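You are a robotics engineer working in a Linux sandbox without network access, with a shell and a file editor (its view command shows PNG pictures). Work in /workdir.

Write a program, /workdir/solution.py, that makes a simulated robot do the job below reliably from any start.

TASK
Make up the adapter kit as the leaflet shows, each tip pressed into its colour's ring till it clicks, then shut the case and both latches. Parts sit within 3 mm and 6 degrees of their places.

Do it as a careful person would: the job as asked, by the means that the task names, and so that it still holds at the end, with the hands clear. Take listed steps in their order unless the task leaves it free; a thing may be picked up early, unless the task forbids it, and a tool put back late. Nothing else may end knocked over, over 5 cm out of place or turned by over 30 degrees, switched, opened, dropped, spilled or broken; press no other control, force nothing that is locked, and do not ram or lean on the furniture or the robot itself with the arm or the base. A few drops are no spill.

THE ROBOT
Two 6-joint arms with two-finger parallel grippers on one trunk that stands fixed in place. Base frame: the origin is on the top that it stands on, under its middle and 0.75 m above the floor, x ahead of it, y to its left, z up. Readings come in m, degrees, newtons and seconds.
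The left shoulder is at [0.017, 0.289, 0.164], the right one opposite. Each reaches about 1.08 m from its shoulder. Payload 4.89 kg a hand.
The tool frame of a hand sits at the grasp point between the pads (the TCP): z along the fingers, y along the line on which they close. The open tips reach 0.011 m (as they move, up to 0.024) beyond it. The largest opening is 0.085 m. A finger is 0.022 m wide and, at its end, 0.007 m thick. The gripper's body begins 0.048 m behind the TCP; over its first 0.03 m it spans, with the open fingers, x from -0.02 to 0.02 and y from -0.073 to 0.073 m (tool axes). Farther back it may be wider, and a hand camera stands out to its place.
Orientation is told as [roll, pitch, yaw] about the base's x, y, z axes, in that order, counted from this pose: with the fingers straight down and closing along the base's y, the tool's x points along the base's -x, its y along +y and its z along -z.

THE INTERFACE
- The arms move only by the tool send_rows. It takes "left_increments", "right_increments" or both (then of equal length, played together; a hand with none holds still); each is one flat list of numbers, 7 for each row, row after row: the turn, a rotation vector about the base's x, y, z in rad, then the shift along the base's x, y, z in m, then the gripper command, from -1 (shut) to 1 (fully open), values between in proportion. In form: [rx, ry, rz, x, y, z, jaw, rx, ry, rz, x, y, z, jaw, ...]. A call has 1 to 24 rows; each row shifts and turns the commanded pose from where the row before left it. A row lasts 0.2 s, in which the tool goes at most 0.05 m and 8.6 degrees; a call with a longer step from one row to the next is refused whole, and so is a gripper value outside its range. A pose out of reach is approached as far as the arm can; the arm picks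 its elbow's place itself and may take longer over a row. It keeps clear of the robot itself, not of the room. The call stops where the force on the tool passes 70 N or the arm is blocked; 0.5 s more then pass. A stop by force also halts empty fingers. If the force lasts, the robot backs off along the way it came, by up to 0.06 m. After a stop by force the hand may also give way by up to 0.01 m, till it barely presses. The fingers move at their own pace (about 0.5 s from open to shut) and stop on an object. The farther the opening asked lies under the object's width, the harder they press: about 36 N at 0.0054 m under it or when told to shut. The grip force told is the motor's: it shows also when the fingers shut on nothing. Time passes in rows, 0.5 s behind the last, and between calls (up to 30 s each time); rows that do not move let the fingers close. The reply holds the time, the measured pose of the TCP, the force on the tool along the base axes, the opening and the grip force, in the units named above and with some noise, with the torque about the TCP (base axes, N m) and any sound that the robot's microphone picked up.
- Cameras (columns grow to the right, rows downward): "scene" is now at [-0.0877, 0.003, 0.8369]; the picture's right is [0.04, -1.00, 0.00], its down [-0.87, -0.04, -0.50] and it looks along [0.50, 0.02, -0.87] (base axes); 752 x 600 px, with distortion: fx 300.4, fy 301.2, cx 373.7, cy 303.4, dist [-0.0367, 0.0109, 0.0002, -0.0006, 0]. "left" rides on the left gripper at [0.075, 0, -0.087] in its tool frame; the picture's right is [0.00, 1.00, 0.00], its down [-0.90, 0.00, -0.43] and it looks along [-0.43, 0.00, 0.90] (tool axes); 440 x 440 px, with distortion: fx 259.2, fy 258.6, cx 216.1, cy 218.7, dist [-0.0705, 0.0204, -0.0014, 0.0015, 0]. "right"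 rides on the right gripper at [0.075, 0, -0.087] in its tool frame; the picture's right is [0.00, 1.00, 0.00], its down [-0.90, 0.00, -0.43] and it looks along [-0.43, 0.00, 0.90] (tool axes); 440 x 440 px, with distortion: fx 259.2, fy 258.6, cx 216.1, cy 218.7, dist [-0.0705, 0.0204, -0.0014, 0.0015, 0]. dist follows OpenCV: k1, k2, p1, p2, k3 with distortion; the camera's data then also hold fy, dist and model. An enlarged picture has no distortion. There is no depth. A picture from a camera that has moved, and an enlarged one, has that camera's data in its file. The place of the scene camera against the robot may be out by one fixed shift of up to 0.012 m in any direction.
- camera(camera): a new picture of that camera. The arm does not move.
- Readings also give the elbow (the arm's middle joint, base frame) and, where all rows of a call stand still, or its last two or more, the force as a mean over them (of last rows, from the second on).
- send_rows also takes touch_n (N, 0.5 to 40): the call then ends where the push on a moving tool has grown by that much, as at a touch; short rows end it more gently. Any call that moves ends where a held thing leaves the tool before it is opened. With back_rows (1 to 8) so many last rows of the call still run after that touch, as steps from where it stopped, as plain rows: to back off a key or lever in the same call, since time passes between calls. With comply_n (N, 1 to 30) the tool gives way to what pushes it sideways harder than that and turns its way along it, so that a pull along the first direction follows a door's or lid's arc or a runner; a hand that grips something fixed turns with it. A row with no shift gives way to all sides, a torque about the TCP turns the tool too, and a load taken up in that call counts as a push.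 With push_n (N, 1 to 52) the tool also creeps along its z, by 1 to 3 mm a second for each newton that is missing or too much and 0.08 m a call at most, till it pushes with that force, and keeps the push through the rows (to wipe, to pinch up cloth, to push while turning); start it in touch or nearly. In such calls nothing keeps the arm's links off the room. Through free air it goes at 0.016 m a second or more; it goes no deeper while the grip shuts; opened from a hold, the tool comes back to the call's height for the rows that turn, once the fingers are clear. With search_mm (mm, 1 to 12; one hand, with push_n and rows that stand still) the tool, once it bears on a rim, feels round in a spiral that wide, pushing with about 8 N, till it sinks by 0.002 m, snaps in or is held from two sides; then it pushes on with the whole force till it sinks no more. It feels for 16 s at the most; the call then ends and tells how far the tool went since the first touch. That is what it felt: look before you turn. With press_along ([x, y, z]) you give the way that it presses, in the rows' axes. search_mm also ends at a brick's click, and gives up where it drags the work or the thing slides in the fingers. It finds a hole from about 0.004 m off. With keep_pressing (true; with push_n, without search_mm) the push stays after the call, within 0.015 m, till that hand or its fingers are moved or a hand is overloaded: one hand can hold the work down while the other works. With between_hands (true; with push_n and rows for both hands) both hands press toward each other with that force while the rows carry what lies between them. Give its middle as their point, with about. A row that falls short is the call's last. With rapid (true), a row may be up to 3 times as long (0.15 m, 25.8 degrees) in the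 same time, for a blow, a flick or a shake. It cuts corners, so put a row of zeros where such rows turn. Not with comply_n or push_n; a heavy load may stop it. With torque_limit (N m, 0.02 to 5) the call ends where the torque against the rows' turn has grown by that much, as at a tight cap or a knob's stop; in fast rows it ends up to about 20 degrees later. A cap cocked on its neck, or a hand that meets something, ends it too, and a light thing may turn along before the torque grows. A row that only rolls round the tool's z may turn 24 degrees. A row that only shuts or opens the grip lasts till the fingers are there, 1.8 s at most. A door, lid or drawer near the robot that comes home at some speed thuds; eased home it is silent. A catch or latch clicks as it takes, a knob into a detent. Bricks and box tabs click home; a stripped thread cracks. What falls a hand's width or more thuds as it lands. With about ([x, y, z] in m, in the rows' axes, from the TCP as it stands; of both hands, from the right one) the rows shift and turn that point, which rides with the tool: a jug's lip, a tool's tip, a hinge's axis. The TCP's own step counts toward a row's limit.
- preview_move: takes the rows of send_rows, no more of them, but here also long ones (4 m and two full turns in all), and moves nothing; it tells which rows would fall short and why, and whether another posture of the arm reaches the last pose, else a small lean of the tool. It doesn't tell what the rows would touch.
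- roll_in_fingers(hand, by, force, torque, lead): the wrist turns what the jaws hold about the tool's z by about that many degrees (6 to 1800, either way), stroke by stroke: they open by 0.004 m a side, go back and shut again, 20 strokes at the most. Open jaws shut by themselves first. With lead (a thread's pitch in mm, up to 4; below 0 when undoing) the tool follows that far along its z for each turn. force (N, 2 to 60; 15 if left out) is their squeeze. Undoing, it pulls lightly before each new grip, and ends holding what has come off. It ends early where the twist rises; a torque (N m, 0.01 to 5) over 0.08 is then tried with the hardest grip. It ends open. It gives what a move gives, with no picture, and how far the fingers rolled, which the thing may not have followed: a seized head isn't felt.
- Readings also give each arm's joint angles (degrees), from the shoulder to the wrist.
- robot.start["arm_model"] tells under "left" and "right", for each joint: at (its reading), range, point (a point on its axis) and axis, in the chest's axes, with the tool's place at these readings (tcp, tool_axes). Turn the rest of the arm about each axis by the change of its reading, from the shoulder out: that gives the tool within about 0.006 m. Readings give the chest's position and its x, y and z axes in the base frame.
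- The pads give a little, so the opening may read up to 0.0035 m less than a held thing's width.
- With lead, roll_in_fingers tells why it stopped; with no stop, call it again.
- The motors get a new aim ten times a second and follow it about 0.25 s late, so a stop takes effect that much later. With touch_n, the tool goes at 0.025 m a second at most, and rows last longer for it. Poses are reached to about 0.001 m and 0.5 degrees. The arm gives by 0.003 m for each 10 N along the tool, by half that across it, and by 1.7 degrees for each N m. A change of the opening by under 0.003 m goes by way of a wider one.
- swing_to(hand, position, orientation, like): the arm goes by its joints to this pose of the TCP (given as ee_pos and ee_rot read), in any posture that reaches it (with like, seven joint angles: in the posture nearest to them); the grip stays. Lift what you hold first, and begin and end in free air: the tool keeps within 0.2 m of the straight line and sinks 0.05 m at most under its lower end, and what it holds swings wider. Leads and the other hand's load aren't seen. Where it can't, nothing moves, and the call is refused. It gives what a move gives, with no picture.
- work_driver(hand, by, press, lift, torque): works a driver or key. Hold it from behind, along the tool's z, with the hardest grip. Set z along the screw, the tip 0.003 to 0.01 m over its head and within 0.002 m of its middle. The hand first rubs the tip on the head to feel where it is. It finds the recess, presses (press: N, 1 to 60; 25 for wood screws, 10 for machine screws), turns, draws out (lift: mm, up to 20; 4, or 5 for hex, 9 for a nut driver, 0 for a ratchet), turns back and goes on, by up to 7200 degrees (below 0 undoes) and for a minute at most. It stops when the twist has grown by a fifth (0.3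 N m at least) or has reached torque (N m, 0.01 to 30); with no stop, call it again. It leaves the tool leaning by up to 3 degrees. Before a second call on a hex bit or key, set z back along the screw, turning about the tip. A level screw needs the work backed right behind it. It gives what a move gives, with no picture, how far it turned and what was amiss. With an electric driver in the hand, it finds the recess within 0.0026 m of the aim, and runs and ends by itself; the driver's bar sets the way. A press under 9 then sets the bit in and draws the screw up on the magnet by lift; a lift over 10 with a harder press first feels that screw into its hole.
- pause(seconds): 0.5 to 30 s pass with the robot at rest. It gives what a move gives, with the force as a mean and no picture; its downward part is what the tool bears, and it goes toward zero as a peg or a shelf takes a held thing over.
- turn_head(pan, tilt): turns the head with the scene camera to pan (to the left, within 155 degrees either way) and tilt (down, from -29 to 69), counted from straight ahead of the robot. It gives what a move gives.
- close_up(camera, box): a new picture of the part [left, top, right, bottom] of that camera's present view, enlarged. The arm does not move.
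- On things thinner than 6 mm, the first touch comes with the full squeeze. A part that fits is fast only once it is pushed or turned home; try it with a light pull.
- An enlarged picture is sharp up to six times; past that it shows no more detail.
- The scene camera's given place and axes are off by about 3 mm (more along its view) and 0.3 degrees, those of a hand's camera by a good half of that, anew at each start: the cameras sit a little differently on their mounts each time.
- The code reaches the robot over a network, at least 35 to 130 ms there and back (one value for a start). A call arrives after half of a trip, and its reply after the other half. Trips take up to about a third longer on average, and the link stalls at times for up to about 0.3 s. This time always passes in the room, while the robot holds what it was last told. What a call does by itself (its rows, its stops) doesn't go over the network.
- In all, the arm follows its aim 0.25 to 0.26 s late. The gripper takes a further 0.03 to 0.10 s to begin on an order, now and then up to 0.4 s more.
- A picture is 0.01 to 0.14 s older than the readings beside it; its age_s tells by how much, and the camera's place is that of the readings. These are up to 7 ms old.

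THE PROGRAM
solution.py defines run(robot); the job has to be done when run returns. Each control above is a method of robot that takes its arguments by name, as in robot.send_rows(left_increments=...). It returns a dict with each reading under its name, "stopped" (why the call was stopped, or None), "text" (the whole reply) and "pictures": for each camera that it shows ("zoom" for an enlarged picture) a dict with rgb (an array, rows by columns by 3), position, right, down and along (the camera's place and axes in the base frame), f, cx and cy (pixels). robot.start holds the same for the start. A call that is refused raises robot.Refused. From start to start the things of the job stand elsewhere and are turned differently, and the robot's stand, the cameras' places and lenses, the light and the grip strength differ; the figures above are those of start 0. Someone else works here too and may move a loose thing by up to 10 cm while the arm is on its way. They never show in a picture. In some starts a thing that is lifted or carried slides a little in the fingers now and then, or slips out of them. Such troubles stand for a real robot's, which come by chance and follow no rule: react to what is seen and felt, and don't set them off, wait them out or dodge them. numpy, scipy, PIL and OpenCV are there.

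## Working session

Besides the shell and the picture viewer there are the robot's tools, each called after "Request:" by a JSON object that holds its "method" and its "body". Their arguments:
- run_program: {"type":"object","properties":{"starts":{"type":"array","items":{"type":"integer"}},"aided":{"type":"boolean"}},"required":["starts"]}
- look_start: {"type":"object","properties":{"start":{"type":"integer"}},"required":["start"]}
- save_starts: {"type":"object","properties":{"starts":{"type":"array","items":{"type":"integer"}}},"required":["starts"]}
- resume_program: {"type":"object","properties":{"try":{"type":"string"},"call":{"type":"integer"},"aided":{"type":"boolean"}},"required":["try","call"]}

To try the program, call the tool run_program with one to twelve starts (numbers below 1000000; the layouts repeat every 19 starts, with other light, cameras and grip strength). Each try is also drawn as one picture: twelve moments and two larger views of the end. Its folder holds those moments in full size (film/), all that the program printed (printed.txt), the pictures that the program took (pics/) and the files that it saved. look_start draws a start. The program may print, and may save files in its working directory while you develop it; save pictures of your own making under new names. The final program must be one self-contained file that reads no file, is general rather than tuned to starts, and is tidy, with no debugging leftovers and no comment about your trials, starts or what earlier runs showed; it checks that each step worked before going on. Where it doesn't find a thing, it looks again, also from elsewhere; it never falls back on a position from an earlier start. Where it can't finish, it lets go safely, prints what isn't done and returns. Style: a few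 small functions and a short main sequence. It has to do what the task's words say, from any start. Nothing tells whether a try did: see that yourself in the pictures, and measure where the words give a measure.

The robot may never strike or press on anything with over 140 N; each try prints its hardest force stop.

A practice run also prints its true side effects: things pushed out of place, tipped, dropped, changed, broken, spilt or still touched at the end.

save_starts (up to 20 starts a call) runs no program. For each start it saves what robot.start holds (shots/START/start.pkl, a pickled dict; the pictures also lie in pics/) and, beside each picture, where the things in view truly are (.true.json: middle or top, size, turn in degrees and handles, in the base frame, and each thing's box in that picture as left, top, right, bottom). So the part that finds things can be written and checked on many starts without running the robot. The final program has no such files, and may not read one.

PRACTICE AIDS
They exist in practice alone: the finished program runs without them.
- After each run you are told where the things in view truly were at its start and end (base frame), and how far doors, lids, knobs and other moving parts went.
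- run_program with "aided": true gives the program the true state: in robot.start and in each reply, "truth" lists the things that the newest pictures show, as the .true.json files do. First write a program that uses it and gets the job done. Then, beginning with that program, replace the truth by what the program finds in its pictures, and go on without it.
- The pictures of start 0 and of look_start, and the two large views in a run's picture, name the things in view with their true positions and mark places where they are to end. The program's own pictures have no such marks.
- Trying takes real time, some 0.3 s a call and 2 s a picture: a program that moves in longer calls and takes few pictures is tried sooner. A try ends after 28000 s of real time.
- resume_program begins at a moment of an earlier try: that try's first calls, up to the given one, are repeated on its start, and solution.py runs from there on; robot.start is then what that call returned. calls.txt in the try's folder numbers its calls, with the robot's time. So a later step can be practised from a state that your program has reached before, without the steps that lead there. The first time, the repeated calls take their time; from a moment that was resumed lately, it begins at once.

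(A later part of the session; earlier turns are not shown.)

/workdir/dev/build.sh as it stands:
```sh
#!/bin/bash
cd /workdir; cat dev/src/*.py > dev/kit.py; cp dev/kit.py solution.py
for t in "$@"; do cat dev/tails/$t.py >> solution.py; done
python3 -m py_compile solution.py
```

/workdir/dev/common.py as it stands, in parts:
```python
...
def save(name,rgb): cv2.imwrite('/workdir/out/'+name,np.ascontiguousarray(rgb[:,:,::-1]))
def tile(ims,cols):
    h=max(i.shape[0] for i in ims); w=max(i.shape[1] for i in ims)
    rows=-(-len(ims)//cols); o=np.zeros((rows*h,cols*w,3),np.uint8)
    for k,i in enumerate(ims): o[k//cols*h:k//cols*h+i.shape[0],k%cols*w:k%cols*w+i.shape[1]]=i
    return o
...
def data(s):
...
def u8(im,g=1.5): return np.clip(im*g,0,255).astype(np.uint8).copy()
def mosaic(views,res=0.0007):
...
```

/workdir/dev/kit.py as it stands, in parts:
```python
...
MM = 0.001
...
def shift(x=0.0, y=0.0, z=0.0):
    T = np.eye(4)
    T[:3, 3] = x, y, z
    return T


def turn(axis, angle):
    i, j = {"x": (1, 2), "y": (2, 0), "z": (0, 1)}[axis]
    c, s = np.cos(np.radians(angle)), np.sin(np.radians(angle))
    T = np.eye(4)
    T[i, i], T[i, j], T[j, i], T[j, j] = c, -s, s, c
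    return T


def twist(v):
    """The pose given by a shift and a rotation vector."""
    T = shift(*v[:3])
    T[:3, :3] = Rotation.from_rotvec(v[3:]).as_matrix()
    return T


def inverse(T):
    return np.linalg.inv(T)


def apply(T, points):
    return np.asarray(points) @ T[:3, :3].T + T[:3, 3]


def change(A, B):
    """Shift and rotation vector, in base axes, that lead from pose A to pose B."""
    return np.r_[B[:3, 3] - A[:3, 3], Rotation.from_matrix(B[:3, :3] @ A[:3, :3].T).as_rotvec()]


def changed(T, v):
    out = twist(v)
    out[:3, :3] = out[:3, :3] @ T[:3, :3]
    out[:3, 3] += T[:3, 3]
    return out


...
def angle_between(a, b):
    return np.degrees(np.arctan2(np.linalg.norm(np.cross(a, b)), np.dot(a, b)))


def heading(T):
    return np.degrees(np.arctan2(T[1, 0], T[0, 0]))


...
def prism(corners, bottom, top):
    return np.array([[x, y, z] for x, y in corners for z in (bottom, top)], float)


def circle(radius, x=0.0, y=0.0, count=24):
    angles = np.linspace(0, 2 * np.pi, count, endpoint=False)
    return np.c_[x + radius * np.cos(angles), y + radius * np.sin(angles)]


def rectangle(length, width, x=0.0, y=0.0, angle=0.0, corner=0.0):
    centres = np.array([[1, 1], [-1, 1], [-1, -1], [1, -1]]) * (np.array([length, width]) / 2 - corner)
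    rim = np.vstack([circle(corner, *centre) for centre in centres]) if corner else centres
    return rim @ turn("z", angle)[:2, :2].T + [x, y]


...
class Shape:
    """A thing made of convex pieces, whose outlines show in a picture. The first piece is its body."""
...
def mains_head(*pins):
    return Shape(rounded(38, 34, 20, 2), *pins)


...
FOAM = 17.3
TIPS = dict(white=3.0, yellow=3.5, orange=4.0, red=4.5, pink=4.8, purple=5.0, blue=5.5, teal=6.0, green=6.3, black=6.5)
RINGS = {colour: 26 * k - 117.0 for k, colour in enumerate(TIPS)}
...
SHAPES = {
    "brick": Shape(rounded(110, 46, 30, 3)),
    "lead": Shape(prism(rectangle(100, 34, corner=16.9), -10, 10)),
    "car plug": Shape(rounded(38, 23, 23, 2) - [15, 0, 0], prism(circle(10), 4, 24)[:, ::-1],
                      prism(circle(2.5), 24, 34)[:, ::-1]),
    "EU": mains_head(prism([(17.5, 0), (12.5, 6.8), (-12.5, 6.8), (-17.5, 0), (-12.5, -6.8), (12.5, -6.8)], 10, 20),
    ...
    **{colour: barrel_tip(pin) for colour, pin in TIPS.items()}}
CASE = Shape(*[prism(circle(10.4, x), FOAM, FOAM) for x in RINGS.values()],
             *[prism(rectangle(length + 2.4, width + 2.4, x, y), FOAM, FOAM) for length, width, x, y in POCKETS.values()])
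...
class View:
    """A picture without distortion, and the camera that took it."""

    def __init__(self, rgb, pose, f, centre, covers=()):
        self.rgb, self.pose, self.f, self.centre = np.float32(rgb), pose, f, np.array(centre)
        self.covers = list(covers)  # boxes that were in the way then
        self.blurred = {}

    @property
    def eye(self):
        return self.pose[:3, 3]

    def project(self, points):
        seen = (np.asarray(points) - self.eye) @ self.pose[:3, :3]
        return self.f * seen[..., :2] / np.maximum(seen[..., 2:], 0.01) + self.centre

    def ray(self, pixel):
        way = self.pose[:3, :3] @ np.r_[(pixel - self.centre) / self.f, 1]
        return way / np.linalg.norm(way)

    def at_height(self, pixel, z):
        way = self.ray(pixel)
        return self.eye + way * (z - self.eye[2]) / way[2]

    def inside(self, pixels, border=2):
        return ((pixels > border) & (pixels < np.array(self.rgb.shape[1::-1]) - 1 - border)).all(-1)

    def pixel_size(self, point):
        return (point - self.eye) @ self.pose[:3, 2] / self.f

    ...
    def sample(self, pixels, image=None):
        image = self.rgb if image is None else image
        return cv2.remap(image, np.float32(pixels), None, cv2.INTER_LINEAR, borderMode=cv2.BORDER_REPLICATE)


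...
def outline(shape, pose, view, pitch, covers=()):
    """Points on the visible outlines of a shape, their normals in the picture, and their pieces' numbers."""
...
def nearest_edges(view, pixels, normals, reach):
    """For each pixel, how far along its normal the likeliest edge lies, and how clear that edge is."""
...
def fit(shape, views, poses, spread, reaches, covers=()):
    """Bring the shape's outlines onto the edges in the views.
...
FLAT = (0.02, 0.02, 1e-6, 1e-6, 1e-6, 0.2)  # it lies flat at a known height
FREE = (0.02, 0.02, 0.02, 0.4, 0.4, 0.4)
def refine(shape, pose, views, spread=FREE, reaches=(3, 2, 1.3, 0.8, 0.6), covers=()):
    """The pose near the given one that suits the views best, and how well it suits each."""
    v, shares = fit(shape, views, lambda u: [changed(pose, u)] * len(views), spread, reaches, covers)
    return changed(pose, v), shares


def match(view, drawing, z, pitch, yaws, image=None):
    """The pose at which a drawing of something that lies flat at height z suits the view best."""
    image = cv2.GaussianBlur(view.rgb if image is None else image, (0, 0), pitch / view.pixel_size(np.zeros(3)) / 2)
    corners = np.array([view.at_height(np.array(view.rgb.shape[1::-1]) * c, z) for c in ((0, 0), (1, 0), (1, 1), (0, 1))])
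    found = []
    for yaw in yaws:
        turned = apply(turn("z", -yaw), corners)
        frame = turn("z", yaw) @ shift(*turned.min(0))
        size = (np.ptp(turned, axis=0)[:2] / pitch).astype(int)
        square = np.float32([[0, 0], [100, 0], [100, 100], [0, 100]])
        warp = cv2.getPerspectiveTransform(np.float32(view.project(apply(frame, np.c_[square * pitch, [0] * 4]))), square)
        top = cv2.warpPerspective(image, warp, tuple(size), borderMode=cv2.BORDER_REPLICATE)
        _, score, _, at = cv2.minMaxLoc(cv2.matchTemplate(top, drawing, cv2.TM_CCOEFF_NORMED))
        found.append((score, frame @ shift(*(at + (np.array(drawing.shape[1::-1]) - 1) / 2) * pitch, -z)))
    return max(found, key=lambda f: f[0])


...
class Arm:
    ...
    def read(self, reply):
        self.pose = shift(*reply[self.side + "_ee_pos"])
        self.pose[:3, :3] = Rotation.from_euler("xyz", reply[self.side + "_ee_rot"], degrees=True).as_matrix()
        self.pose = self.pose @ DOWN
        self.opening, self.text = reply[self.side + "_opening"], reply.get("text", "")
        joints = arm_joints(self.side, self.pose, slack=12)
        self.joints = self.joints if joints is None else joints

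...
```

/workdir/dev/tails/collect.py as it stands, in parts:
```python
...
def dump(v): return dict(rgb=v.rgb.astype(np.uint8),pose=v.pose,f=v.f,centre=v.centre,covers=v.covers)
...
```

```bash
cd /workdir/dev
python3 - <<'EOF'
s=open('/workdir/dev/src/20_kit.py').read()
a=s.index('CASE = Shape(')
s=s[:a]+'''HEADS = ("EU", "UK", "US", "AU")
HEAD_BODY = mains_head()
RING_ROW = Shape(*[prism(circle(10.25, x, count=48), FOAM, FOAM) for x in RINGS.values()])
BOARD = Shape(prism(rectangle(230, 205), 0, 16))
TRAY = Shape(prism(rectangle(220, 170, corner=12), 12, 12))
PAINT = {"white": (1.53, 1.5, 1.5), "yellow": (1.6, 1.32, 0.29), "orange": (1.67, 0.77, 0.26),  # the foam is 1
         "red": (1.42, 0.28, 0.29), "pink": (1.73, 1.03, 1.32), "purple": (0.83, 0.4, 1.2), "blue": (0.1, 0.53, 1.42),
         "teal": (0.03, 1.35, 1.45), "green": (0.03, 1.0, 0.42), "black": (0.27, 0.27, 0.28),
         "wood": (1.26, 0.8, 0.24), "board": (1.07, 0.84, 0.6), "case": (0.25, 0.42, 0.6)}
'''
open('/workdir/dev/src/20_kit.py','w').write(s)
s=open('/workdir/dev/src/32_fit.py').read()
s=s[:s.index('def match(')]
open('/workdir/dev/src/32_fit.py','w').write(s.rstrip()+'\n')
s=open('/workdir/dev/src/30_vision.py').read()
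s=s.replace('''        self.blurred = {}
''','''        self.blurred, self.white = {}, np.full(3, 90.0)
''')
open('/workdir/dev/src/30_vision.py','w').write(s)
EOF
cat > src/34_find.py <<'EOF'


# ---------------------------------------------------------------- recognising things

def paints(view):
    """A mask for each paint, and the brightness. "white" takes in all greys that are not black."""
    rgb = cv2.GaussianBlur(view.rgb, (0, 0), max(0.4 * MM / view.pixel_size(view.at_height(view.middle, 0)), 0.8))
    rgb = rgb / np.float32(view.white) + 0.01
    hue, bright = rgb / rgb.sum(2, keepdims=True), rgb.mean(2)
    names = [name for name in PAINT if name != "black"]
    nearest = np.argmin([((hue - np.float32(PAINT[n]) / sum(PAINT[n])) ** 2).sum(2) for n in names], axis=0)
    masks = {name: nearest == k for k, name in enumerate(names)}
    masks["black"] = (rgb.max(2) < 0.5) & (masks["white"] | masks["board"] | masks["case"])
    masks["white"] &= ~masks["black"]
    return masks, bright


def silhouette(view, solids, grow=0.0):
    """Where these convex point sets show in the view."""
    mask = np.zeros(view.rgb.shape[:2], np.uint8)
    for points in solids:
        hull = cv2.convexHull(np.int32(view.project(points).clip(-9999, 9999).round()))
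        cv2.fillConvexPoly(mask, hull, 1)
        if grow:
            cv2.polylines(mask, [hull], True, 1, int(2 * grow / view.pixel_size(points[0])) + 1)
    return mask > 0


def match(view, image, drawing, z, pitch, yaws, method=cv2.TM_CCORR):
    """The score and pose of the best place in the image for a drawing of something flat at height z."""
    corners = np.array([view.at_height(2 * view.middle * c, z) for c in ((0, 0), (1, 0), (1, 1), (0, 1))])
    centre = view.at_height(view.middle, z)
    corners = centre + (corners - centre).clip(-0.6, 0.6)
    image = cv2.GaussianBlur(np.float32(image), (0, 0), pitch / view.pixel_size(centre) / 2)
    square, found = np.float32([[0, 0], [20, 0], [20, 20], [0, 20]]), []
    for yaw in yaws:
        turned, half = apply(turn("z", -yaw), corners), (np.array(drawing.shape[1::-1]) - 1) / 2
        frame = turn("z", yaw) @ shift(*turned.min(0) - np.r_[half * pitch / 2, 0])
        size = np.maximum(np.ptp(turned, axis=0)[:2] / pitch + half, 2 * half + 1).astype(int)
        near = apply(inverse(frame), centre)[:2] / pitch + square
        warp = cv2.getPerspectiveTransform(np.float32(view.project(apply(frame, np.c_[near * pitch, [0] * 4]))), np.float32(near))
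        top = cv2.warpPerspective(image, warp, tuple(size))
        _, score, _, at = cv2.minMaxLoc(cv2.matchTemplate(top, drawing, method))
        found.append((score, frame @ shift(*(at + half) * pitch)))
    return max(found, key=lambda f: f[0])


def patch(length, width, pitch, moat=3, band=6):
    """A drawing that scores 1 on a rectangle of this size (mm) with nothing like it around."""
    reach = [int((side / 2 + moat + band) * MM / pitch) for side in (width, length)]
    y, x = np.mgrid[-reach[0]:reach[0] + 1, -reach[1]:reach[1] + 1] * pitch / MM
    out = np.maximum(abs(x) - length / 2, abs(y) - width / 2)
    return np.float32((out <= 0) / (out <= 0).sum() - (out > moat) / (out > moat).sum())


def find_case(view, yaws=range(0, 360, 4)):
    """The case's pose, with its origin on the table under the middle of the rings, and how well it fits."""
    drawing = np.full((11, 91, 3), 90, np.float32)
    for colour, x in RINGS.items():
        cv2.circle(drawing, (int((45 + x / 3) * 16), 80), 55, [90 * c for c in PAINT[colour]], -1, cv2.LINE_8, 4)
    _, pose = match(view, view.rgb, drawing, FOAM * MM, 3 * MM, yaws, cv2.TM_CCOEFF_NORMED)
    pose, (share,) = refine(RING_ROW, shift(z=-FOAM * MM) @ pose, [view], FLAT, (6, 4, 2.5, 1.5, 1))
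    return pose, share


def foam_colour(view, case):
    between = [[x + 13, y, FOAM] for x in list(RINGS.values())[:-1] for y in (-8, 8)]
    pixels = view.project(apply(case, np.array(between) * MM))
    return np.median(view.sample(pixels[view.inside(pixels)][None])[0], axis=0)


def crossing(views, pixels):
    """The point nearest to the rays through these pixels, and how far it is from them."""
    across = [np.eye(3) - np.outer(way, way) for way in (v.ray(p) for v, p in zip(views, pixels))]
    point = np.linalg.solve(sum(across), sum(a @ v.eye for a, v in zip(across, views)))
    return point, max(np.linalg.norm(a @ (point - v.eye)) for a, v in zip(across, views))


def guesses(shape, views, masks, near, turns):
    """For each turn, the pose at which the shape covers the masks best; the best ones first."""
    pitch = np.linalg.norm(np.ptp(shape.points, axis=0)) / 36
    small = []
    for view, mask in zip(views, masks):
        scale = view.pixel_size(near) / pitch
        image = cv2.resize(np.float32(mask), None, fx=scale, fy=scale, interpolation=cv2.INTER_AREA)
        small.append(View(np.pad(image, 20), view.pose, view.f * scale, (view.centre + 0.5) * scale + 19.5))
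    found = []
    for rotation in turns:
        pose, pixels, scores = shift(*near) @ rotation, [], []
        for view in small:
            origin = view.project(near)
            stencil = View(np.zeros((51, 51)), view.pose, view.f, view.centre - origin + 25)
            inner = silhouette(stencil, [apply(pose, piece) for piece in shape.pieces if np.ptp(piece, axis=0).min() > 7 * MM])
            outer = ndimage.binary_dilation(inner, iterations=3) & ~inner
            response = cv2.filter2D(view.rgb, -1, inner / inner.sum() - 0.7 * outer / outer.sum())
            y, x = np.indices(response.shape)
            _, score, _, at = cv2.minMaxLoc(response - (np.hypot(x - origin[0], y - origin[1]) * pitch / 0.05) ** 4)
            pixels.append(np.array(at))
            scores.append(score)
        point, miss = crossing(small, pixels)
        found.append((np.mean(scores) - 10 * miss, shift(*point) @ rotation))
    return sorted(found, key=lambda f: -f[0])
EOF
python3 - <<'EOF'
s=open('/workdir/dev/src/30_vision.py').read()
s=s.replace('''    def project(self''','''    @property
    def middle(self):
        return np.array(self.rgb.shape[1::-1]) / 2

    def project(self''')
open('/workdir/dev/src/30_vision.py','w').write(s)
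EOF
./build.sh; cat > mkcal.py <<'EOF'
from common import *
from kit import *
out={}
for s in range(19):
    D=data(s); m=mosaic(D['scene']); P,sh0=find_case(m); E={}
    for side in ('left','right'):
        vs=D['cal_'+side]
        P0,sh1=find_case(vs[0],heading(P)+np.array([-2,0,2]))
        def poses(v): return [w.pose@inverse(twist(v[6:]))@inverse(w.pose)@changed(P0,v[:6]) for w in vs]
        v,sh=fit(RING_ROW,vs,poses,FLAT+(0.003,)*3+(0.005,)*3,(6,4,3,2,1.3,1,0.8))
        Q=changed(P0,v[:6]); E[side]=twist(v[6:]); E['case_'+side]=Q; E['white_'+side]=np.mean([foam_colour(w,p) for w,p in zip(vs,poses(v))],0)
        print(s,side,round(sh0,2),round(sh1,2),np.round(sh,2),[foam_colour(w,p).round().tolist() for w,p in zip(vs,poses(v))]) if s%3==0 or min(sh)<.6 else 0
    E['white_scene']=foam_colour(m,P)
    def poses(v): return [m.pose@inverse(twist(v))@inverse(m.pose)@Q]
    m.pose=shift(*change(P,Q)[:3])@m.pose
    v,sh=fit(RING_ROW,[m],poses,(0.008,)*3+(0.005,)*3,(3,2,1.3,1))
    E['scene']=m.pose@twist(v); out[s]=E
pickle.dump(out,open('/workdir/dev/cal.pkl','wb'))
EOF
python3 mkcal.py; cat >> common.py <<'EOF'
def caldata(s,mos=True):
    C=pickle.load(open('/workdir/dev/cal.pkl','rb'))[s]; D=data(s)
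    for k,vs in D.items():
        if k not in('truth','scene'):
            for w in vs: w.pose=w.pose@C[w.side]; w.white=C['white_'+w.side]
    if mos: m=mosaic(D['scene']); m.pose=C['scene']; m.white=C['white_scene']; D['mosaic']=m
    D['case']=C['case_right']
    return D
NAME={'white power brick':'brick','tied white lead':'lead','black car plug':'car plug','round pin mains head':'EU','three pin mains head':'UK','flat pin mains head':'US','slant pin mains head':'AU',**{c+' barrel tip':c for c in 'white yellow orange red pink purple blue teal green black'.split()}}
def paintimg(view):
    import kit
    M,b=kit.paints(view); im=np.zeros(view.rgb.shape,np.uint8)
    for k,m in M.items(): im[m]=np.clip(np.array(kit.PAINT[k])*140,0,255)
    return im
EOF
python3 -c "
from common import *
ims=[cv2.resize(paintimg(caldata(s)['mosaic']),None,fx=0.46,fy=0.46,interpolation=cv2.INTER_AREA) for s in (1,9,13,16)]
D=caldata(0,0); hv=[cv2.resize(paintimg(v),(152,152),interpolation=cv2.INTER_AREA) for k in D if k in NAME for v in D[k]]
a=tile(ims,2); b=tile(hv,10); save('o.png',np.vstack([a[:,:1520],b]))"
```

```text
0 left 0.87 0.84 [0.72 0.8  0.77] [[71.0, 85.0, 96.0], [75.0, 90.0, 101.0], [67.0, 80.0, 90.0]]
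0 right 0.87 0.82 [0.86 0.85 0.84] [[76.0, 87.0, 95.0], [71.0, 82.0, 90.0], [78.0, 88.0, 96.0]]
1 left 0.87 0.74 [0.71 0.54 0.77] [[70.0, 89.0, 106.0], [75.0, 95.0, 114.0], [67.0, 85.0, 102.0]]
3 left 0.88 0.7 [0.74 0.74 0.74] [[64.0, 74.0, 84.0], [64.0, 75.0, 85.0], [63.0, 74.0, 83.0]]
3 right 0.88 0.69 [0.83 0.8  0.84] [[65.0, 78.0, 90.0], [68.0, 81.0, 93.0], [67.0, 81.0, 92.0]]
6 left 0.78 0.5 [0.71 0.68 0.72] [[79.0, 96.0, 113.0], [71.0, 87.0, 102.0], [70.0, 86.0, 101.0]]
6 right 0.78 0.61 [0.81 0.7  0.83] [[73.0, 87.0, 100.0], [73.0, 87.0, 100.0], [69.0, 82.0, 94.0]]
9 left 0.74 0.69 [0.84 0.82 0.87] [[52.0, 63.0, 73.0], [68.0, 84.0, 96.0], [60.0, 74.0, 85.0]]
9 right 0.74 0.87 [0.77 0.84 0.88] [[68.0, 82.0, 95.0], [65.0, 80.0, 93.0], [76.0, 92.0, 108.0]]
12 left 0.6 0.4 [0.86 0.84 0.86] [[74.0, 87.0, 100.0], [76.0, 89.0, 102.0], [70.0, 82.0, 94.0]]
12 right 0.6 0.54 [0.87 0.87 0.86] [[66.0, 79.0, 90.0], [64.0, 76.0, 86.0], [65.0, 77.0, 88.0]]
15 left 0.65 0.77 [0.84 0.81 0.82] [[57.0, 74.0, 87.0], [54.0, 71.0, 83.0], [56.0, 72.0, 85.0]]
15 right 0.65 0.75 [0.86 0.85 0.83] [[67.0, 84.0, 99.0], [61.0, 78.0, 90.0], [66.0, 82.0, 96.0]]
18 left 0.85 0.6 [0.85 0.88 0.86] [[62.0, 76.0, 89.0], [63.0, 78.0, 91.0], [63.0, 76.0, 88.0]]
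18 right 0.85 0.78 [0.87 0.85 0.85] [[60.0, 72.0, 82.0], [71.0, 86.0, 99.0], [62.0, 74.0, 86.0]]
```

View /workdir/out/o.png

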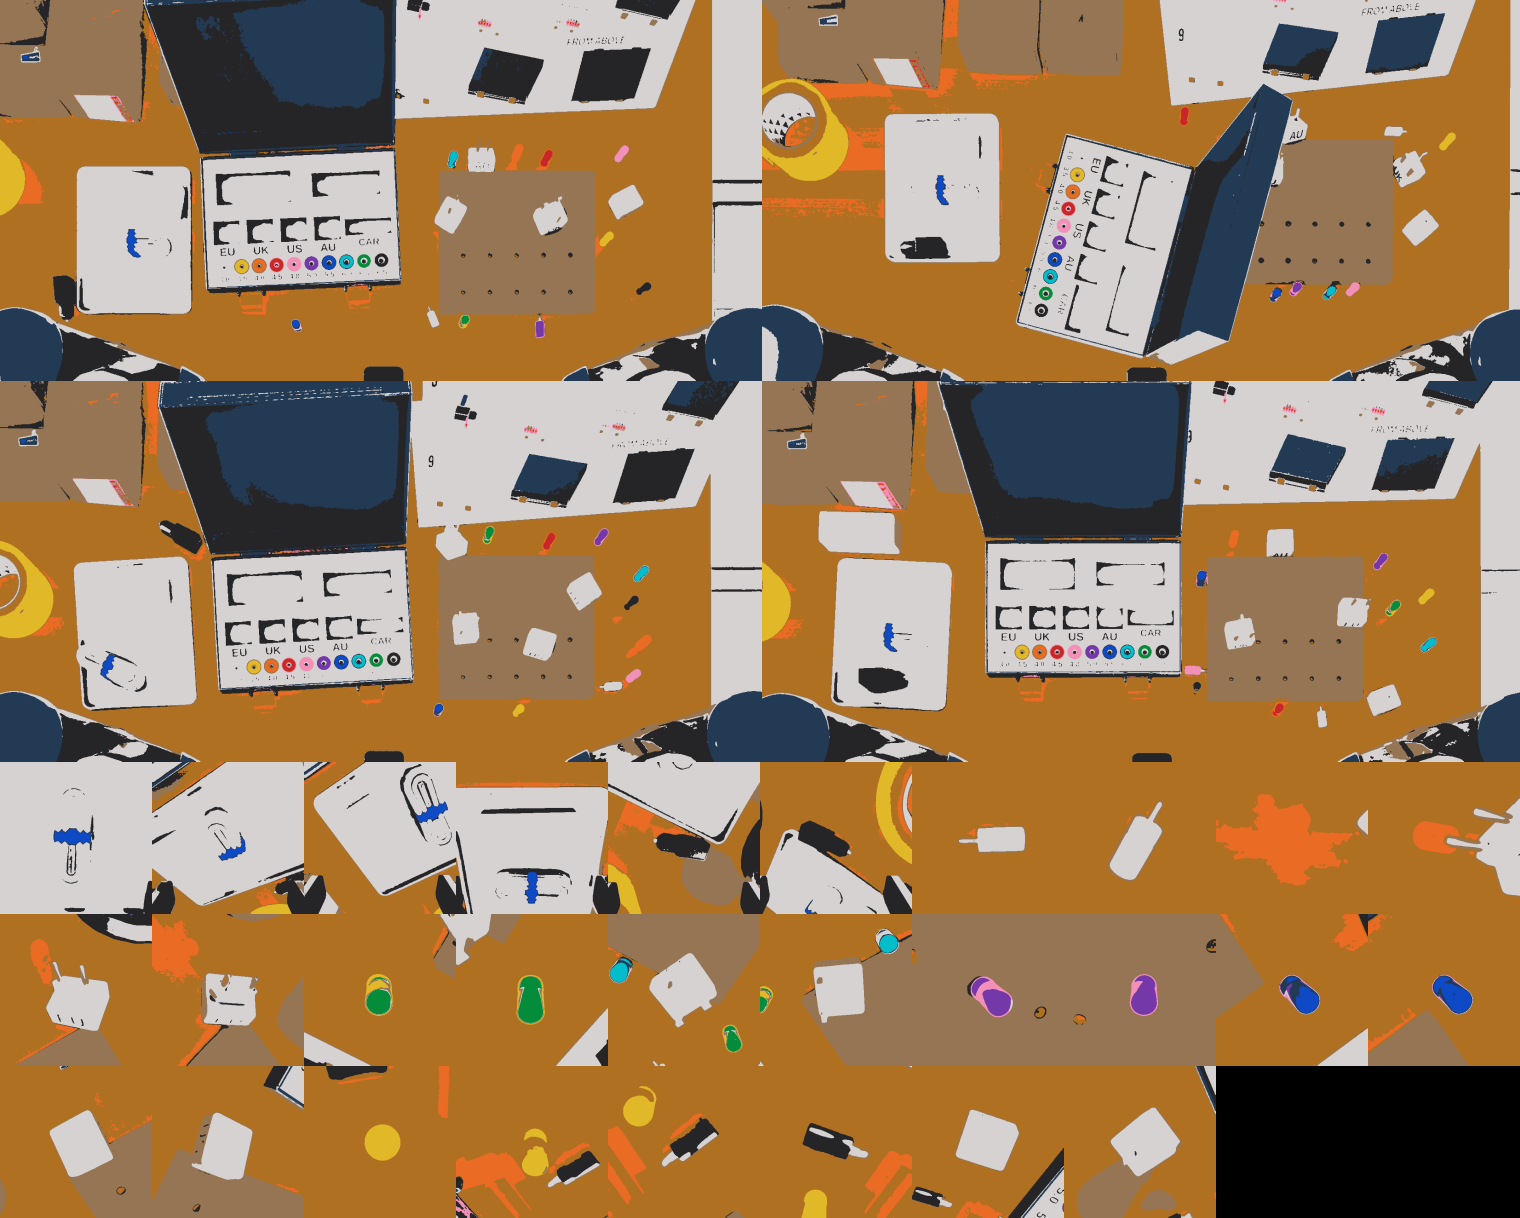

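```bash
cd /workdir/dev; python3 - <<'EOF'
s=open('/workdir/dev/src/34_find.py').read()
a=s.index('def paints('); b=s.index('def silhouette(')
s=s[:a]+'''def likeness(view, paint):
    """How much each pixel looks like this paint, from 0 to 1. "grey" is any grey, "white" is more so if bright."""
    if view.apart is None:
        blur = max(0.4 * MM / view.pixel_size(view.at_height(view.middle, 0)), 0.8)
        rgb = cv2.GaussianBlur(view.rgb, (0, 0), blur) / np.float32(view.white) + 0.01
        hue, view.bright = rgb / rgb.sum(2, keepdims=True), rgb.max(2)
        view.apart = {name: np.linalg.norm(hue - np.float32(colour) / sum(colour), axis=2)
                      for name, colour in PAINT.items() if name != "black"}
    own = {"black": ["white"], "grey": ["white"], "wood": ["wood", "shade"]}.get(paint, [paint])
    near = np.min([view.apart[name] for name in own], axis=0)
    other = np.min([image for name, image in view.apart.items() if name not in own], axis=0)
    like = ramp(other / (near + other + 1e-6), 0.35, 0.7)
    if paint == "black":
        return ramp(near, 0.2, 0.1) * ramp(view.bright, 0.7, 0.45)
    if paint == "white":
        return like * (0.55 * ramp(view.bright, 0.3, 0.6) + 0.45 * ramp(view.bright, 1.0, 1.5))
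    return like


def ramp(values, zero, one):
    return np.clip((values - zero) / (one - zero), 0, 1)


'''+s[b:]+'''

def rests(name):
    """The turns in which a part may be met, as far as its outline tells them apart."""
    if name in TIPS:
        return [np.eye(4)] + [turn("z", yaw) @ turn("y", tilt) for tilt in (50, 90) for yaw in range(0, 360, 24)]
    if name == "head":
        leans = [(0, 0)] + [(way, tilt) for tilt, step in ((26, 45), (55, 30), (85, 30)) for way in range(0, 360, step)]
        return [turn("z", way) @ turn("y", tilt) @ turn("z", spin) for way, tilt in leans for spin in range(0, 90, 22)]
    return [turn("z", yaw) @ turn("x", roll) for yaw in range(0, 360 if name == "car plug" else 180, 10)
            for roll in ((0,) if name == "car plug" else (0, 90))]


def paint_of(name):
    return name if name in TIPS else "black" if name == "car plug" else "white"


def filled(shape, pose, view, image):
    """The mean of the image over the shape's body."""
    inside = silhouette(view, [apply(pose, shape.pieces[0])])
    return image[inside].sum() / (inside.sum() + 1)


def which_head(pose, views, covers):
    """Which head has its body at this pose: (how well the pins fit, name, pose), the best first."""
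    found = []
    for swap, flip in itertools.product((0, 90), (0, 180)):
        body, shares = refine(HEAD_BODY, pose @ turn("z", swap), views, FREE, (2, 1.3, 0.8), covers) if not flip else (body, shares)
        for name, back in itertools.product(HEADS, (0, 180)):
            if not back or name in ("UK", "AU"):
                start = body @ turn("x", flip) @ turn("z", back)
                found.append((np.mean(shares) + pins_fit(name, start, views, covers), name, start))
    return sorted(found, key=lambda f: -f[0])


def pins_fit(name, pose, views, covers):
    hits = []
    for view in views:
        points, normals, owners = outline(SHAPES[name], pose, view, 0.5 * MM, covers)
        size = view.pixel_size(pose[:3, 3])
        if (owners > 0).any():
            pixels = view.project(apply(pose, points[owners > 0]))
            offsets, clear = nearest_edges(view, pixels, normals[owners > 0], max(MM / size, 2))
            hits += list(clear * np.exp(-(offsets * size / (0.4 * MM)) ** 2))
    return sum(hits) / (len(hits) + 40)


def recognise(name, views, near, covers=()):
    """The part near this point, from two or more views: (how well it fits, its name, its pose)."""
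    shape, masks = SHAPES.get(name, HEAD_BODY), [likeness(view, paint_of(name)) for view in views]
    found = []
    for _, guess in guesses(shape, views, masks, near, rests(name))[:8]:
        for start in (guess, guess @ turn("y", 180)) if name in TIPS and guess[2, 2] < 0.5 else (guess,):
            pose, shares = refine(shape, start, views, FREE, (4, 3, 2, 1.3, 0.8), covers)
            colour = np.mean([filled(shape, pose, view, mask) for view, mask in zip(views, masks)])
            found.append((np.mean(shares) * min(colour / 0.45, 1), pose))
    score, pose = max(found, key=lambda f: f[0])
    if name == "head":
        _, name, pose = which_head(pose, views, covers)[0]
    pose, shares = refine(SHAPES[name], pose, views, FREE, (1, 0.7, 0.6), covers)
    return score, name, pose
'''
open('/workdir/dev/src/34_find.py','w').write(s)
s=open('/workdir/dev/src/30_vision.py').read()
s=s.replace("self.blurred, self.white = {}, np.full(3, 90.0)","self.white, self.blurred, self.apart, self.bright = None, {}, None, None")
open('/workdir/dev/src/30_vision.py','w').write(s)
s=open('/workdir/dev/src/20_kit.py').read()
s=s.replace('"wood": (1.26, 0.8, 0.24),','"wood": (1.26, 0.8, 0.24), "shade": (0.95, 0.52, 0.14),')
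open('/workdir/dev/src/20_kit.py','w').write(s)
EOF
./build.sh; cat > evalrec.py <<'EOF'
import sys,time
from common import *
from kit import *
from multiprocessing import Pool
cv2.setNumThreads(1)
def one(s):
    D=caldata(s,0); out=[]; rng=np.random.default_rng(s)
    for k,n in NAME.items():
        if k not in D or len(D[k])<2 or (len(sys.argv)>1 and not any(a==n or (a=='head' and n in HEADS) or (a=='tip' and n in TIPS) for a in sys.argv[1:])): continue
        t=D['truth'][k]; t0=time.time()
        sc,name,P=recognise('head' if n in HEADS else n,D[k],np.array(t['centre'])+rng.normal(0,0.004,3))
        pts=SHAPES[name].points; c=apply(P,(pts.min(0)+pts.max(0))/2); tilt=angle_between(P[:3,2],[0,0,1])
        alt=''
        if n in HEADS:
            f=which_head(P,D[k],()); alt=' '.join(f'{b}{a:.2f}' for a,b,_ in f[:3])
        out.append(dict(s=s,n=n,k=k,name=name,sc=sc,P=P,err=(c-t['centre'])*1000,tilt=tilt,tt=t['tilt'],yaw=heading(P),ty=t['yaw'],dt=time.time()-t0,alt=alt,low=apply(P,pts)[:,2].min()*1000))
    return out
if __name__=='__main__':
    R=sum(Pool(2).map(one,range(19),1),[]); pickle.dump(R,open('rec.pkl','wb'))
    for kind in ('brick','lead','car plug',HEADS,tuple(TIPS)):
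        r=[x for x in R if x['n']==kind or (isinstance(kind,tuple) and x['n'] in kind)]
        if not r: continue
        e=np.array([x['err'] for x in r]); print(kind,len(r),'score',np.percentile([x['sc'] for x in r],[0,10,50]).round(2),'err med',np.median(e,0).round(1),'mad',np.median(abs(e-np.median(e,0)),0).round(1),'t',np.mean([x['dt'] for x in r]).round(1))
        for x in r:
            dy=(x['yaw']-x['ty']+90)%180-90 if x['n'] in('brick','lead','EU','US') else (x['yaw']-x['ty']+180)%360-180
            if x['n'] in TIPS or x['tt']>5: dy=0
            if x['name']!=x['n'] or np.linalg.norm(x['err'])>3.3 or abs(x['tilt']-x['tt'])>4 or abs(dy)>2.5: print('  ',x['s'],x['n'],x['name'],f"{x['sc']:.2f}",x['err'].round(1),f"tilt {x['tilt']:.0f}/{x['tt']} dy {dy:.0f}",x['alt'])
EOF
OMP_NUM_THREADS=1 python3 evalrec.py
```

```text
brick 17 score [0.23 0.32 0.43] err med [-0.2 -0.3  5.3] mad [2.  1.3 7.2] t 0.3
   0 brick brick 0.43 [-3.5  3.3 -2.8] tilt 89/0 dy -0 
   1 brick brick 0.29 [ 1.5  3.9 11.1] tilt 7/0 dy 11 
   2 brick brick 0.44 [-0.2 -0.3  5.3] tilt 76/0 dy -1 
   3 brick brick 0.52 [ 2.  -0.2  1.1] tilt 10/0 dy -0 
   4 brick brick 0.35 [-2.3  0.6 14.7] tilt 4/0 dy 0 
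   7 brick brick 0.41 [ 3.5  5.9 -2.5] tilt 99/0 dy 0 
   10 brick brick 0.42 [-5.2 -0.9 16.3] tilt 90/0 dy 1 
   11 brick brick 0.23 [-3.6 -3.2 14.3] tilt 7/0 dy 5 
   12 brick brick 0.35 [-1.4 -1.5 15.1] tilt 5/0 dy 1 
   13 brick brick 0.59 [  1.5 -11.6  -2.7] tilt 0/0 dy 0 
   14 brick brick 0.37 [-2.1 -0.8  2.1] tilt 94/0 dy 0 
   15 brick brick 0.33 [ 2.4 -1.6 11. ] tilt 90/0 dy -2 
   17 brick brick 0.53 [0.  0.3 6.7] tilt 105/0 dy 0 
   18 brick brick 0.46 [-3.6 -1.7  9.2] tilt 88/0 dy 0 
lead 18 score [0.11 0.19 0.28] err med [-0.9  1.4  9.6] mad [2.5 2.7 8.5] t 0.3
   0 lead lead 0.30 [ 1.7  3.  15.4] tilt 87/0 dy 0 
   1 lead lead 0.28 [-0.6  4.  10.1] tilt 8/0 dy 2 
   2 lead lead 0.30 [-4.1  1.1 -1.5] tilt 98/0 dy 2 
   3 lead lead 0.35 [0.8 1.5 4.5] tilt 86/0 dy -0 
   5 lead lead 0.46 [-0.8  0.8 -3.9] tilt 5/0 dy 0 
   6 lead lead 0.21 [ 7.4 14.7 25. ] tilt 89/0 dy 2 
   7 lead lead 0.19 [ -9.2 -12.2  30.3] tilt 88/0 dy -13 
   8 lead lead 0.25 [-1.4  1.8  9.9] tilt 9/0 dy 2 
   9 lead lead 0.28 [-1.   1.3  3.6] tilt 13/0 dy 2 
   10 lead lead 0.28 [ 1.   8.7 11.1] tilt 5/0 dy 3 
   11 lead lead 0.32 [1.8 4.2 9.3] tilt 95/0 dy -1 
   12 lead lead 0.27 [ 0.2 -3.5  9. ] tilt 9/0 dy 7 
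   13 lead lead 0.36 [ -8.4  28.9 -13.1] tilt 6/0 dy -62 
   14 lead lead 0.19 [-11.5  -0.7  29.5] tilt 4/0 dy -10 
   15 lead lead 0.24 [-3.3 -4.4 10. ] tilt 13/0 dy 5 
   16 lead lead 0.27 [ 8.3 17.4 25. ] tilt 81/0 dy -83 
   17 lead lead 0.11 [ -8.2 -18.4 -16. ] tilt 3/0 dy -59 
   18 lead lead 0.50 [-1.2 -0.1 -3.1] tilt 6/0 dy -0 
car plug 17 score [0.29 0.38 0.5 ] err med [ 0.2 -0.6 -3. ] mad [0.4 1.1 0.6] t 0.3
   0 car plug car plug 0.48 [ 0.7 -2.1 -2.6] tilt 2/0 dy 0 
   2 car plug car plug 0.39 [-1.2 -0.2 -1.8] tilt 6/0 dy 1 
   3 car plug car plug 0.50 [ 0.4  1.2 -3.8] tilt 3/0 dy 1 
   4 car plug car plug 0.57 [-2.2 -0.6 -4.3] tilt 3/0 dy -1 
   5 car plug car plug 0.53 [-1.7 -0.7 -3.7] tilt 1/0 dy -1 
   8 car plug car plug 0.47 [ 0.6 -2.3 -2.4] tilt 3/0 dy 0 
   9 car plug car plug 0.47 [-0.1  0.5 -2.7] tilt 13/0 dy -2 
   10 car plug car plug 0.54 [-1.2  0.7 -3.1] tilt 2/0 dy -0 
   11 car plug car plug 0.29 [-1.5  2.1 -6.9] tilt 7/0 dy -8 
   12 car plug car plug 0.50 [ 0.2 -1.3 -2.2] tilt 4/0 dy 0 
   13 car plug car plug 0.57 [ 1.4 -0.7 -3.1] tilt 1/0 dy 0 
   15 car plug car plug 0.38 [ 0.4 -1.9 -3. ] tilt 5/0 dy -2 
   16 car plug car plug 0.55 [ 0.6 -1.2 -3.3] tilt 6/0 dy 0 
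   18 car plug car plug 0.47 [-0.4 -1.9 -2.4] tilt 7/0 dy -1 
('EU', 'UK', 'US', 'AU') 70 score [0.   0.54 0.68] err med [ 0.1 -0.2 -2.3] mad [0.8 0.9 0.6] t 0.7
   0 US AU 0.63 [ 2.1  0.8 -0.3] tilt 29/30 dy 0 AU0.81 EU0.78 US0.78
   1 UK UK 0.65 [-1.7 -0.2 -3.6] tilt 9/0 dy 0 UK0.79 UK0.74 AU0.73
   2 US US 0.58 [ 2.  -0.9 -1.8] tilt 12/0 dy 1 US0.76 AU0.75 AU0.75
   3 EU EU 0.62 [-0.8 -1.6 -2.3] tilt 8/0 dy 2 EU0.82 UK0.76 UK0.76
   4 EU EU 0.46 [ 0.5 -1.3 -0.2] tilt 53/60 dy 0 EU0.73 US0.58 AU0.57
   4 US US 0.82 [ 0.9 -0.7 -3.5] tilt 28/28 dy 0 US1.27 AU1.11 AU1.06
   5 UK UK 0.60 [-1.8 -0.4 -1.3] tilt 7/0 dy 1 UK0.78 EU0.76 AU0.75
   6 UK US 0.58 [ -3.8  -0.  -16.8] tilt 160/0 dy -0 US0.79 EU0.68 UK0.67
   7 EU EU 0.74 [ 0.9  1.  -3. ] tilt 0/0 dy 0 EU1.14 UK0.87 AU0.86
   8 US AU 0.59 [1.7 0.  1.2] tilt 10/0 dy -2 AU0.73 US0.72 AU0.69
   8 AU AU 0.56 [ 4.9 -1.5 -3. ] tilt 23/0 dy -90 AU0.73 AU0.71 UK0.71
   9 EU AU 0.02 [ 5.8  7.2 12.5] tilt 48/0 dy 37 AU0.38 AU0.36 US0.34
   9 UK UK 0.41 [-5.6 12.5 -9.1] tilt 80/0 dy -91 UK0.56 EU0.56 US0.55
   9 US US 0.53 [ 0.3 -1.  -2.1] tilt 15/0 dy 2 US0.69 EU0.67 UK0.66
   10 EU EU 0.47 [-1.6  2.2 -0. ] tilt 39/33 dy 0 AU0.76 EU0.75 EU0.72
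   10 UK EU 0.46 [-11.2   0.7 -17.7] tilt 129/0 dy -180 EU0.61 UK0.59 EU0.59
   10 AU UK 0.62 [  0.1  -2.3 -22.3] tilt 173/0 dy -179 AU0.98 UK0.90 US0.88
   11 UK UK 0.78 [-1.  -1.1 -3. ] tilt 1/0 dy -0 UK1.08 UK0.91 EU0.87
   11 US AU 0.78 [ 0.9 -1.1 -3. ] tilt 3/0 dy -1 AU0.96 AU0.94 US0.93
   12 EU EU 0.64 [ 2.4 -1.8 -3.1] tilt 28/23 dy 0 EU0.89 AU0.77 US0.76
   12 AU US 0.57 [ 0.9  1.5 -0.7] tilt 17/0 dy 180 US0.68 AU0.67 EU0.67
   13 AU US 0.67 [-1.3  1.  -3. ] tilt 6/0 dy -1 US0.89 AU0.88 AU0.83
   15 EU AU 0.00 [10.6  9.9 -8. ] tilt 103/0 dy -84 AU0.15 AU0.13 AU0.13
   15 UK UK 0.62 [ 0.4  1.5 -0.7] tilt 9/0 dy 1 UK0.76 EU0.74 UK0.74
   17 US AU 0.67 [-1.5  0.1 -1.2] tilt 4/0 dy 1 US1.09 AU1.03 AU0.98
   17 AU US 0.65 [-1.2 -0.3 -2. ] tilt 29/29 dy 0 US0.95 AU0.87 EU0.84
('white', 'yellow', 'orange', 'red', 'pink', 'purple', 'blue', 'teal', 'green', 'black') 112 score [0.42 0.48 0.58] err med [ 0.  -0.1 -2.8] mad [0.7 0.5 0.5] t 0.3
   0 blue blue 0.54 [ 1.4  0.  -3.6] tilt 2/0 dy 0 
   0 green green 0.61 [ 0.9 -0.2 -3.5] tilt 2/0 dy 0 
   1 yellow yellow 0.51 [-2.   0.  -3.4] tilt 2/0 dy 0 
   1 orange orange 0.51 [-1.4  0.1 -4. ] tilt 2/0 dy 0 
   1 blue blue 0.61 [-1.7 -0.  -2.8] tilt 2/0 dy 0 
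   2 yellow yellow 0.63 [ 0.2 -0.2 -4.8] tilt 4/0 dy 0 
   2 orange orange 0.68 [-0.3  0.2 -3.6] tilt 1/0 dy 0 
   2 teal teal 0.66 [ 0.9 -0.4 -3.7] tilt 2/0 dy 0 
   3 orange orange 0.69 [-0.3  1.1 -2.8] tilt 4/0 dy 0 
   3 purple purple 0.63 [-0.6  0.6 -3.5] tilt 1/0 dy 0 
   3 green green 0.67 [-0.5  0.  -3.3] tilt 3/0 dy 0 
   4 yellow yellow 0.47 [-0.1 -1.4 -4. ] tilt 80/90 dy 0 
   4 blue blue 0.64 [ 1.2 -1.9 -2.7] tilt 3/0 dy 0 
   5 white white 0.46 [-0.6 -0.9 -2.5] tilt 85/90 dy 0 
   5 red red 0.60 [-0.9 -1.6 -3. ] tilt 2/0 dy 0 
   5 pink pink 0.47 [-0.9 -0.4 -3.5] tilt 4/0 dy 0 
   5 purple purple 0.60 [-1.8 -2.1 -2.9] tilt 3/0 dy 0 
   7 white white 0.52 [ 0.2  1.1 -2.3] tilt 84/90 dy 0 
   7 red red 0.68 [ 1.2  0.8 -3. ] tilt 1/0 dy 0 
   7 teal teal 0.50 [ 0.8  0.9 -3.2] tilt 87/90 dy 0 
   8 purple purple 0.52 [ 0.9  1.  -1.6] tilt 83/90 dy 0 
   9 pink pink 0.51 [-0.5  0.8 -3.3] tilt 2/0 dy 0 
   10 green green 0.78 [-0.7 -0.6 -3.5] tilt 1/0 dy 0 
   11 yellow yellow 0.62 [-0.8 -1.8 -3.2] tilt 2/0 dy 0 
   11 orange orange 0.58 [-0.5 -0.4 -3.7] tilt 1/0 dy 0 
   11 teal teal 0.50 [-1.6 -1.8 -3.9] tilt 91/90 dy 0 
   13 teal teal 0.67 [ 0.1  0.8 -3.3] tilt 2/0 dy 0 
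   13 green green 0.70 [ 0.1  1.2 -3.3] tilt 1/0 dy 0 
   14 white white 0.49 [ 1.7  0.5 -2.1] tilt 86/90 dy 0 
   14 purple purple 0.52 [ 0.   0.4 -4. ] tilt 2/0 dy 0 
   15 white white 0.51 [ 1.9  0.6 -3.2] tilt 4/0 dy 0 
   15 yellow yellow 0.57 [ 1.3  1.2 -2.9] tilt 2/0 dy 0 
   15 orange orange 0.56 [ 0.7  0.2 -4.1] tilt 2/0 dy 0 
   15 teal teal 0.63 [ 0.5  0.8 -3.2] tilt 2/0 dy 0 
   15 green green 0.58 [ 1.2  1.  -4.6] tilt 2/0 dy 0 
   15 black black 0.56 [ 0.5  0.5 -3.1] tilt 84/90 dy 0 
   16 white white 0.51 [-0.   1.3 -3.2] tilt 84/90 dy 0 
   16 orange orange 0.60 [ 0.5  1.2 -3.8] tilt 2/0 dy 0 
   16 pink pink 0.50 [-0.2  1.6 -2.9] tilt 83/90 dy 0 
   16 blue blue 0.66 [ 0.9  1.2 -3.1] tilt 2/0 dy 0 
   17 yellow yellow 0.60 [-1.3 -1.1 -3. ] tilt 2/0 dy 0 
   17 orange orange 0.50 [-0.5 -1.2 -3.1] tilt 2/0 dy 0 
   17 teal teal 0.63 [-1.6 -0.5 -3.5] tilt 2/0 dy 0 
   18 white white 0.46 [ 0.9 -0.7 -2.6] tilt 86/90 dy 0 
   18 orange orange 0.55 [ 1.1 -0.5 -4.5] tilt 3/0 dy 0 
   18 red red 0.70 [ 0.3 -0.5 -3.4] tilt 1/0 dy 0 
   18 purple purple 0.59 [ 1.1 -0.7 -3.5] tilt 3/0 dy 0 
   18 teal teal 0.53 [ 1.3 -0.  -3.2] tilt 89/90 dy 0 
   18 black black 0.55 [ 1.3 -1.1 -2.9] tilt 1/0 dy 0 
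```

```bash
cd /workdir/dev; cat > /tmp/h.py <<'EOF'
import sys,time; sys.path.insert(0,'/workdir/dev')
from common import *
from kit import *
C=pickle.load(open('cal.pkl','rb')); R=[];Z=[]
rec=pickle.load(open('rec.pkl','rb'))
for s in range(19):
    D=data(s)
    for side in ('left','right'):
        vs=D['cal_'+side]; P0=C[s]['case_'+side]
        def poses(v): return [w.pose@inverse(twist(v[6:12]))@inverse(w.pose)@changed(P0,v[:6])@shift(z=.0173)@np.diag([1+v[12]]*3+[1])@shift(z=-.0173) for w in vs]
        v,sh=fit(RING_ROW,vs,poses,(0.02,0.02,0.02,1e-6,1e-6,0.2)+(0.002,)*3+(0.003,)*3+(0.03,),(6,4,3,2,1.3,1,0.8))
        R.append(np.r_[v[2]*1000,v[6:9]*1000,np.degrees(v[9:12]),v[12]*100,np.mean(sh)])
    for x in rec:
        if x['s']==s and x['n'] in TIPS and x['tt']==0:
            k=x['k']; P,sh=refine(SHAPES[x['n']],x['P'],D[k],FREE,(4,3,2,1,.7)); Z.append((s,(P[2,3]-0.005-D['truth'][k]['centre'][2])*1000,np.mean(sh)))
R=np.array(R); print(R.mean(0).round(2),R.std(0).round(2)); Z=np.array(Z); print(np.median(Z[:,1]),[np.median(Z[Z[:,0]==s,1]).round(1) for s in range(19)])
print(np.array([C[s][side][:3,3] for s in range(19) for side in ('left','right')]).mean(0))
EOF
python3 /tmp/h.py
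```

```text
[ 0.08  0.07 -0.09  0.02 -0.   -0.   -0.    0.05  0.82] [0.66 1.14 1.09 0.24 0.04 0.05 0.01 0.74 0.05]
-2.997962480713894 [np.float64(-4.2), np.float64(-3.9), np.float64(-3.8), np.float64(-5.5), np.float64(-3.1), np.float64(-2.4), np.float64(-2.6), np.float64(-0.4), np.float64(-2.1), np.float64(-1.9), np.float64(-1.3), np.float64(-3.8), np.float64(-1.9), np.float64(-4.3), np.float64(-2.4), np.float64(-4.1), np.float64(-1.3), np.float64(-3.2), np.float64(-5.0)]
[ 9.83270466e-05 -1.83017867e-04  1.89653340e-04]
```

```bash
cd /workdir/dev; cat > ov.py <<'EOF'
import sys
from common import *
from kit import *
rec=pickle.load(open('rec.pkl','rb')); ims=[]; size=int(sys.argv[1]); cols=int(sys.argv[2])
for a in sys.argv[3:]:
    s,n=a.split(':'); s=int(s); n=n.replace('_',' '); D=caldata(s,0)
    x=[x for x in rec if x['s']==s and x['n']==n][0]; sh=SHAPES[x['name']]
    for v in D[x['k']]:
        px=v.project(apply(x['P'],sh.points)); c=(px.min(0)+px.max(0))/2; h=np.ptp(px,axis=0).max()*0.62; k=size/2/h
        M=np.array([[k,0,size/2-c[0]*k],[0,k,size/2-c[1]*k]]); im=cv2.warpAffine(u8(v.rgb,1.4),M,(size,size),flags=cv2.INTER_CUBIC)
        p,_,_=outline(sh,x['P'],v,h*v.pixel_size(x['P'][:3,3])/30)
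        for u in v.project(apply(x['P'],p))@M[:,:2].T+M[:,2]: cv2.circle(im,(int(u[0]*16),int(u[1]*16)),12,(255,0,255),-1,cv2.LINE_AA,4)
        cv2.putText(im,a,(3,14),0,0.5,(255,255,255),1); ims.append(im)
save('o.png',tile(ims,cols))
EOF
python3 ov.py 380 4 18:teal 18:red 11:UK 4:US
```

```text
(no output)
```

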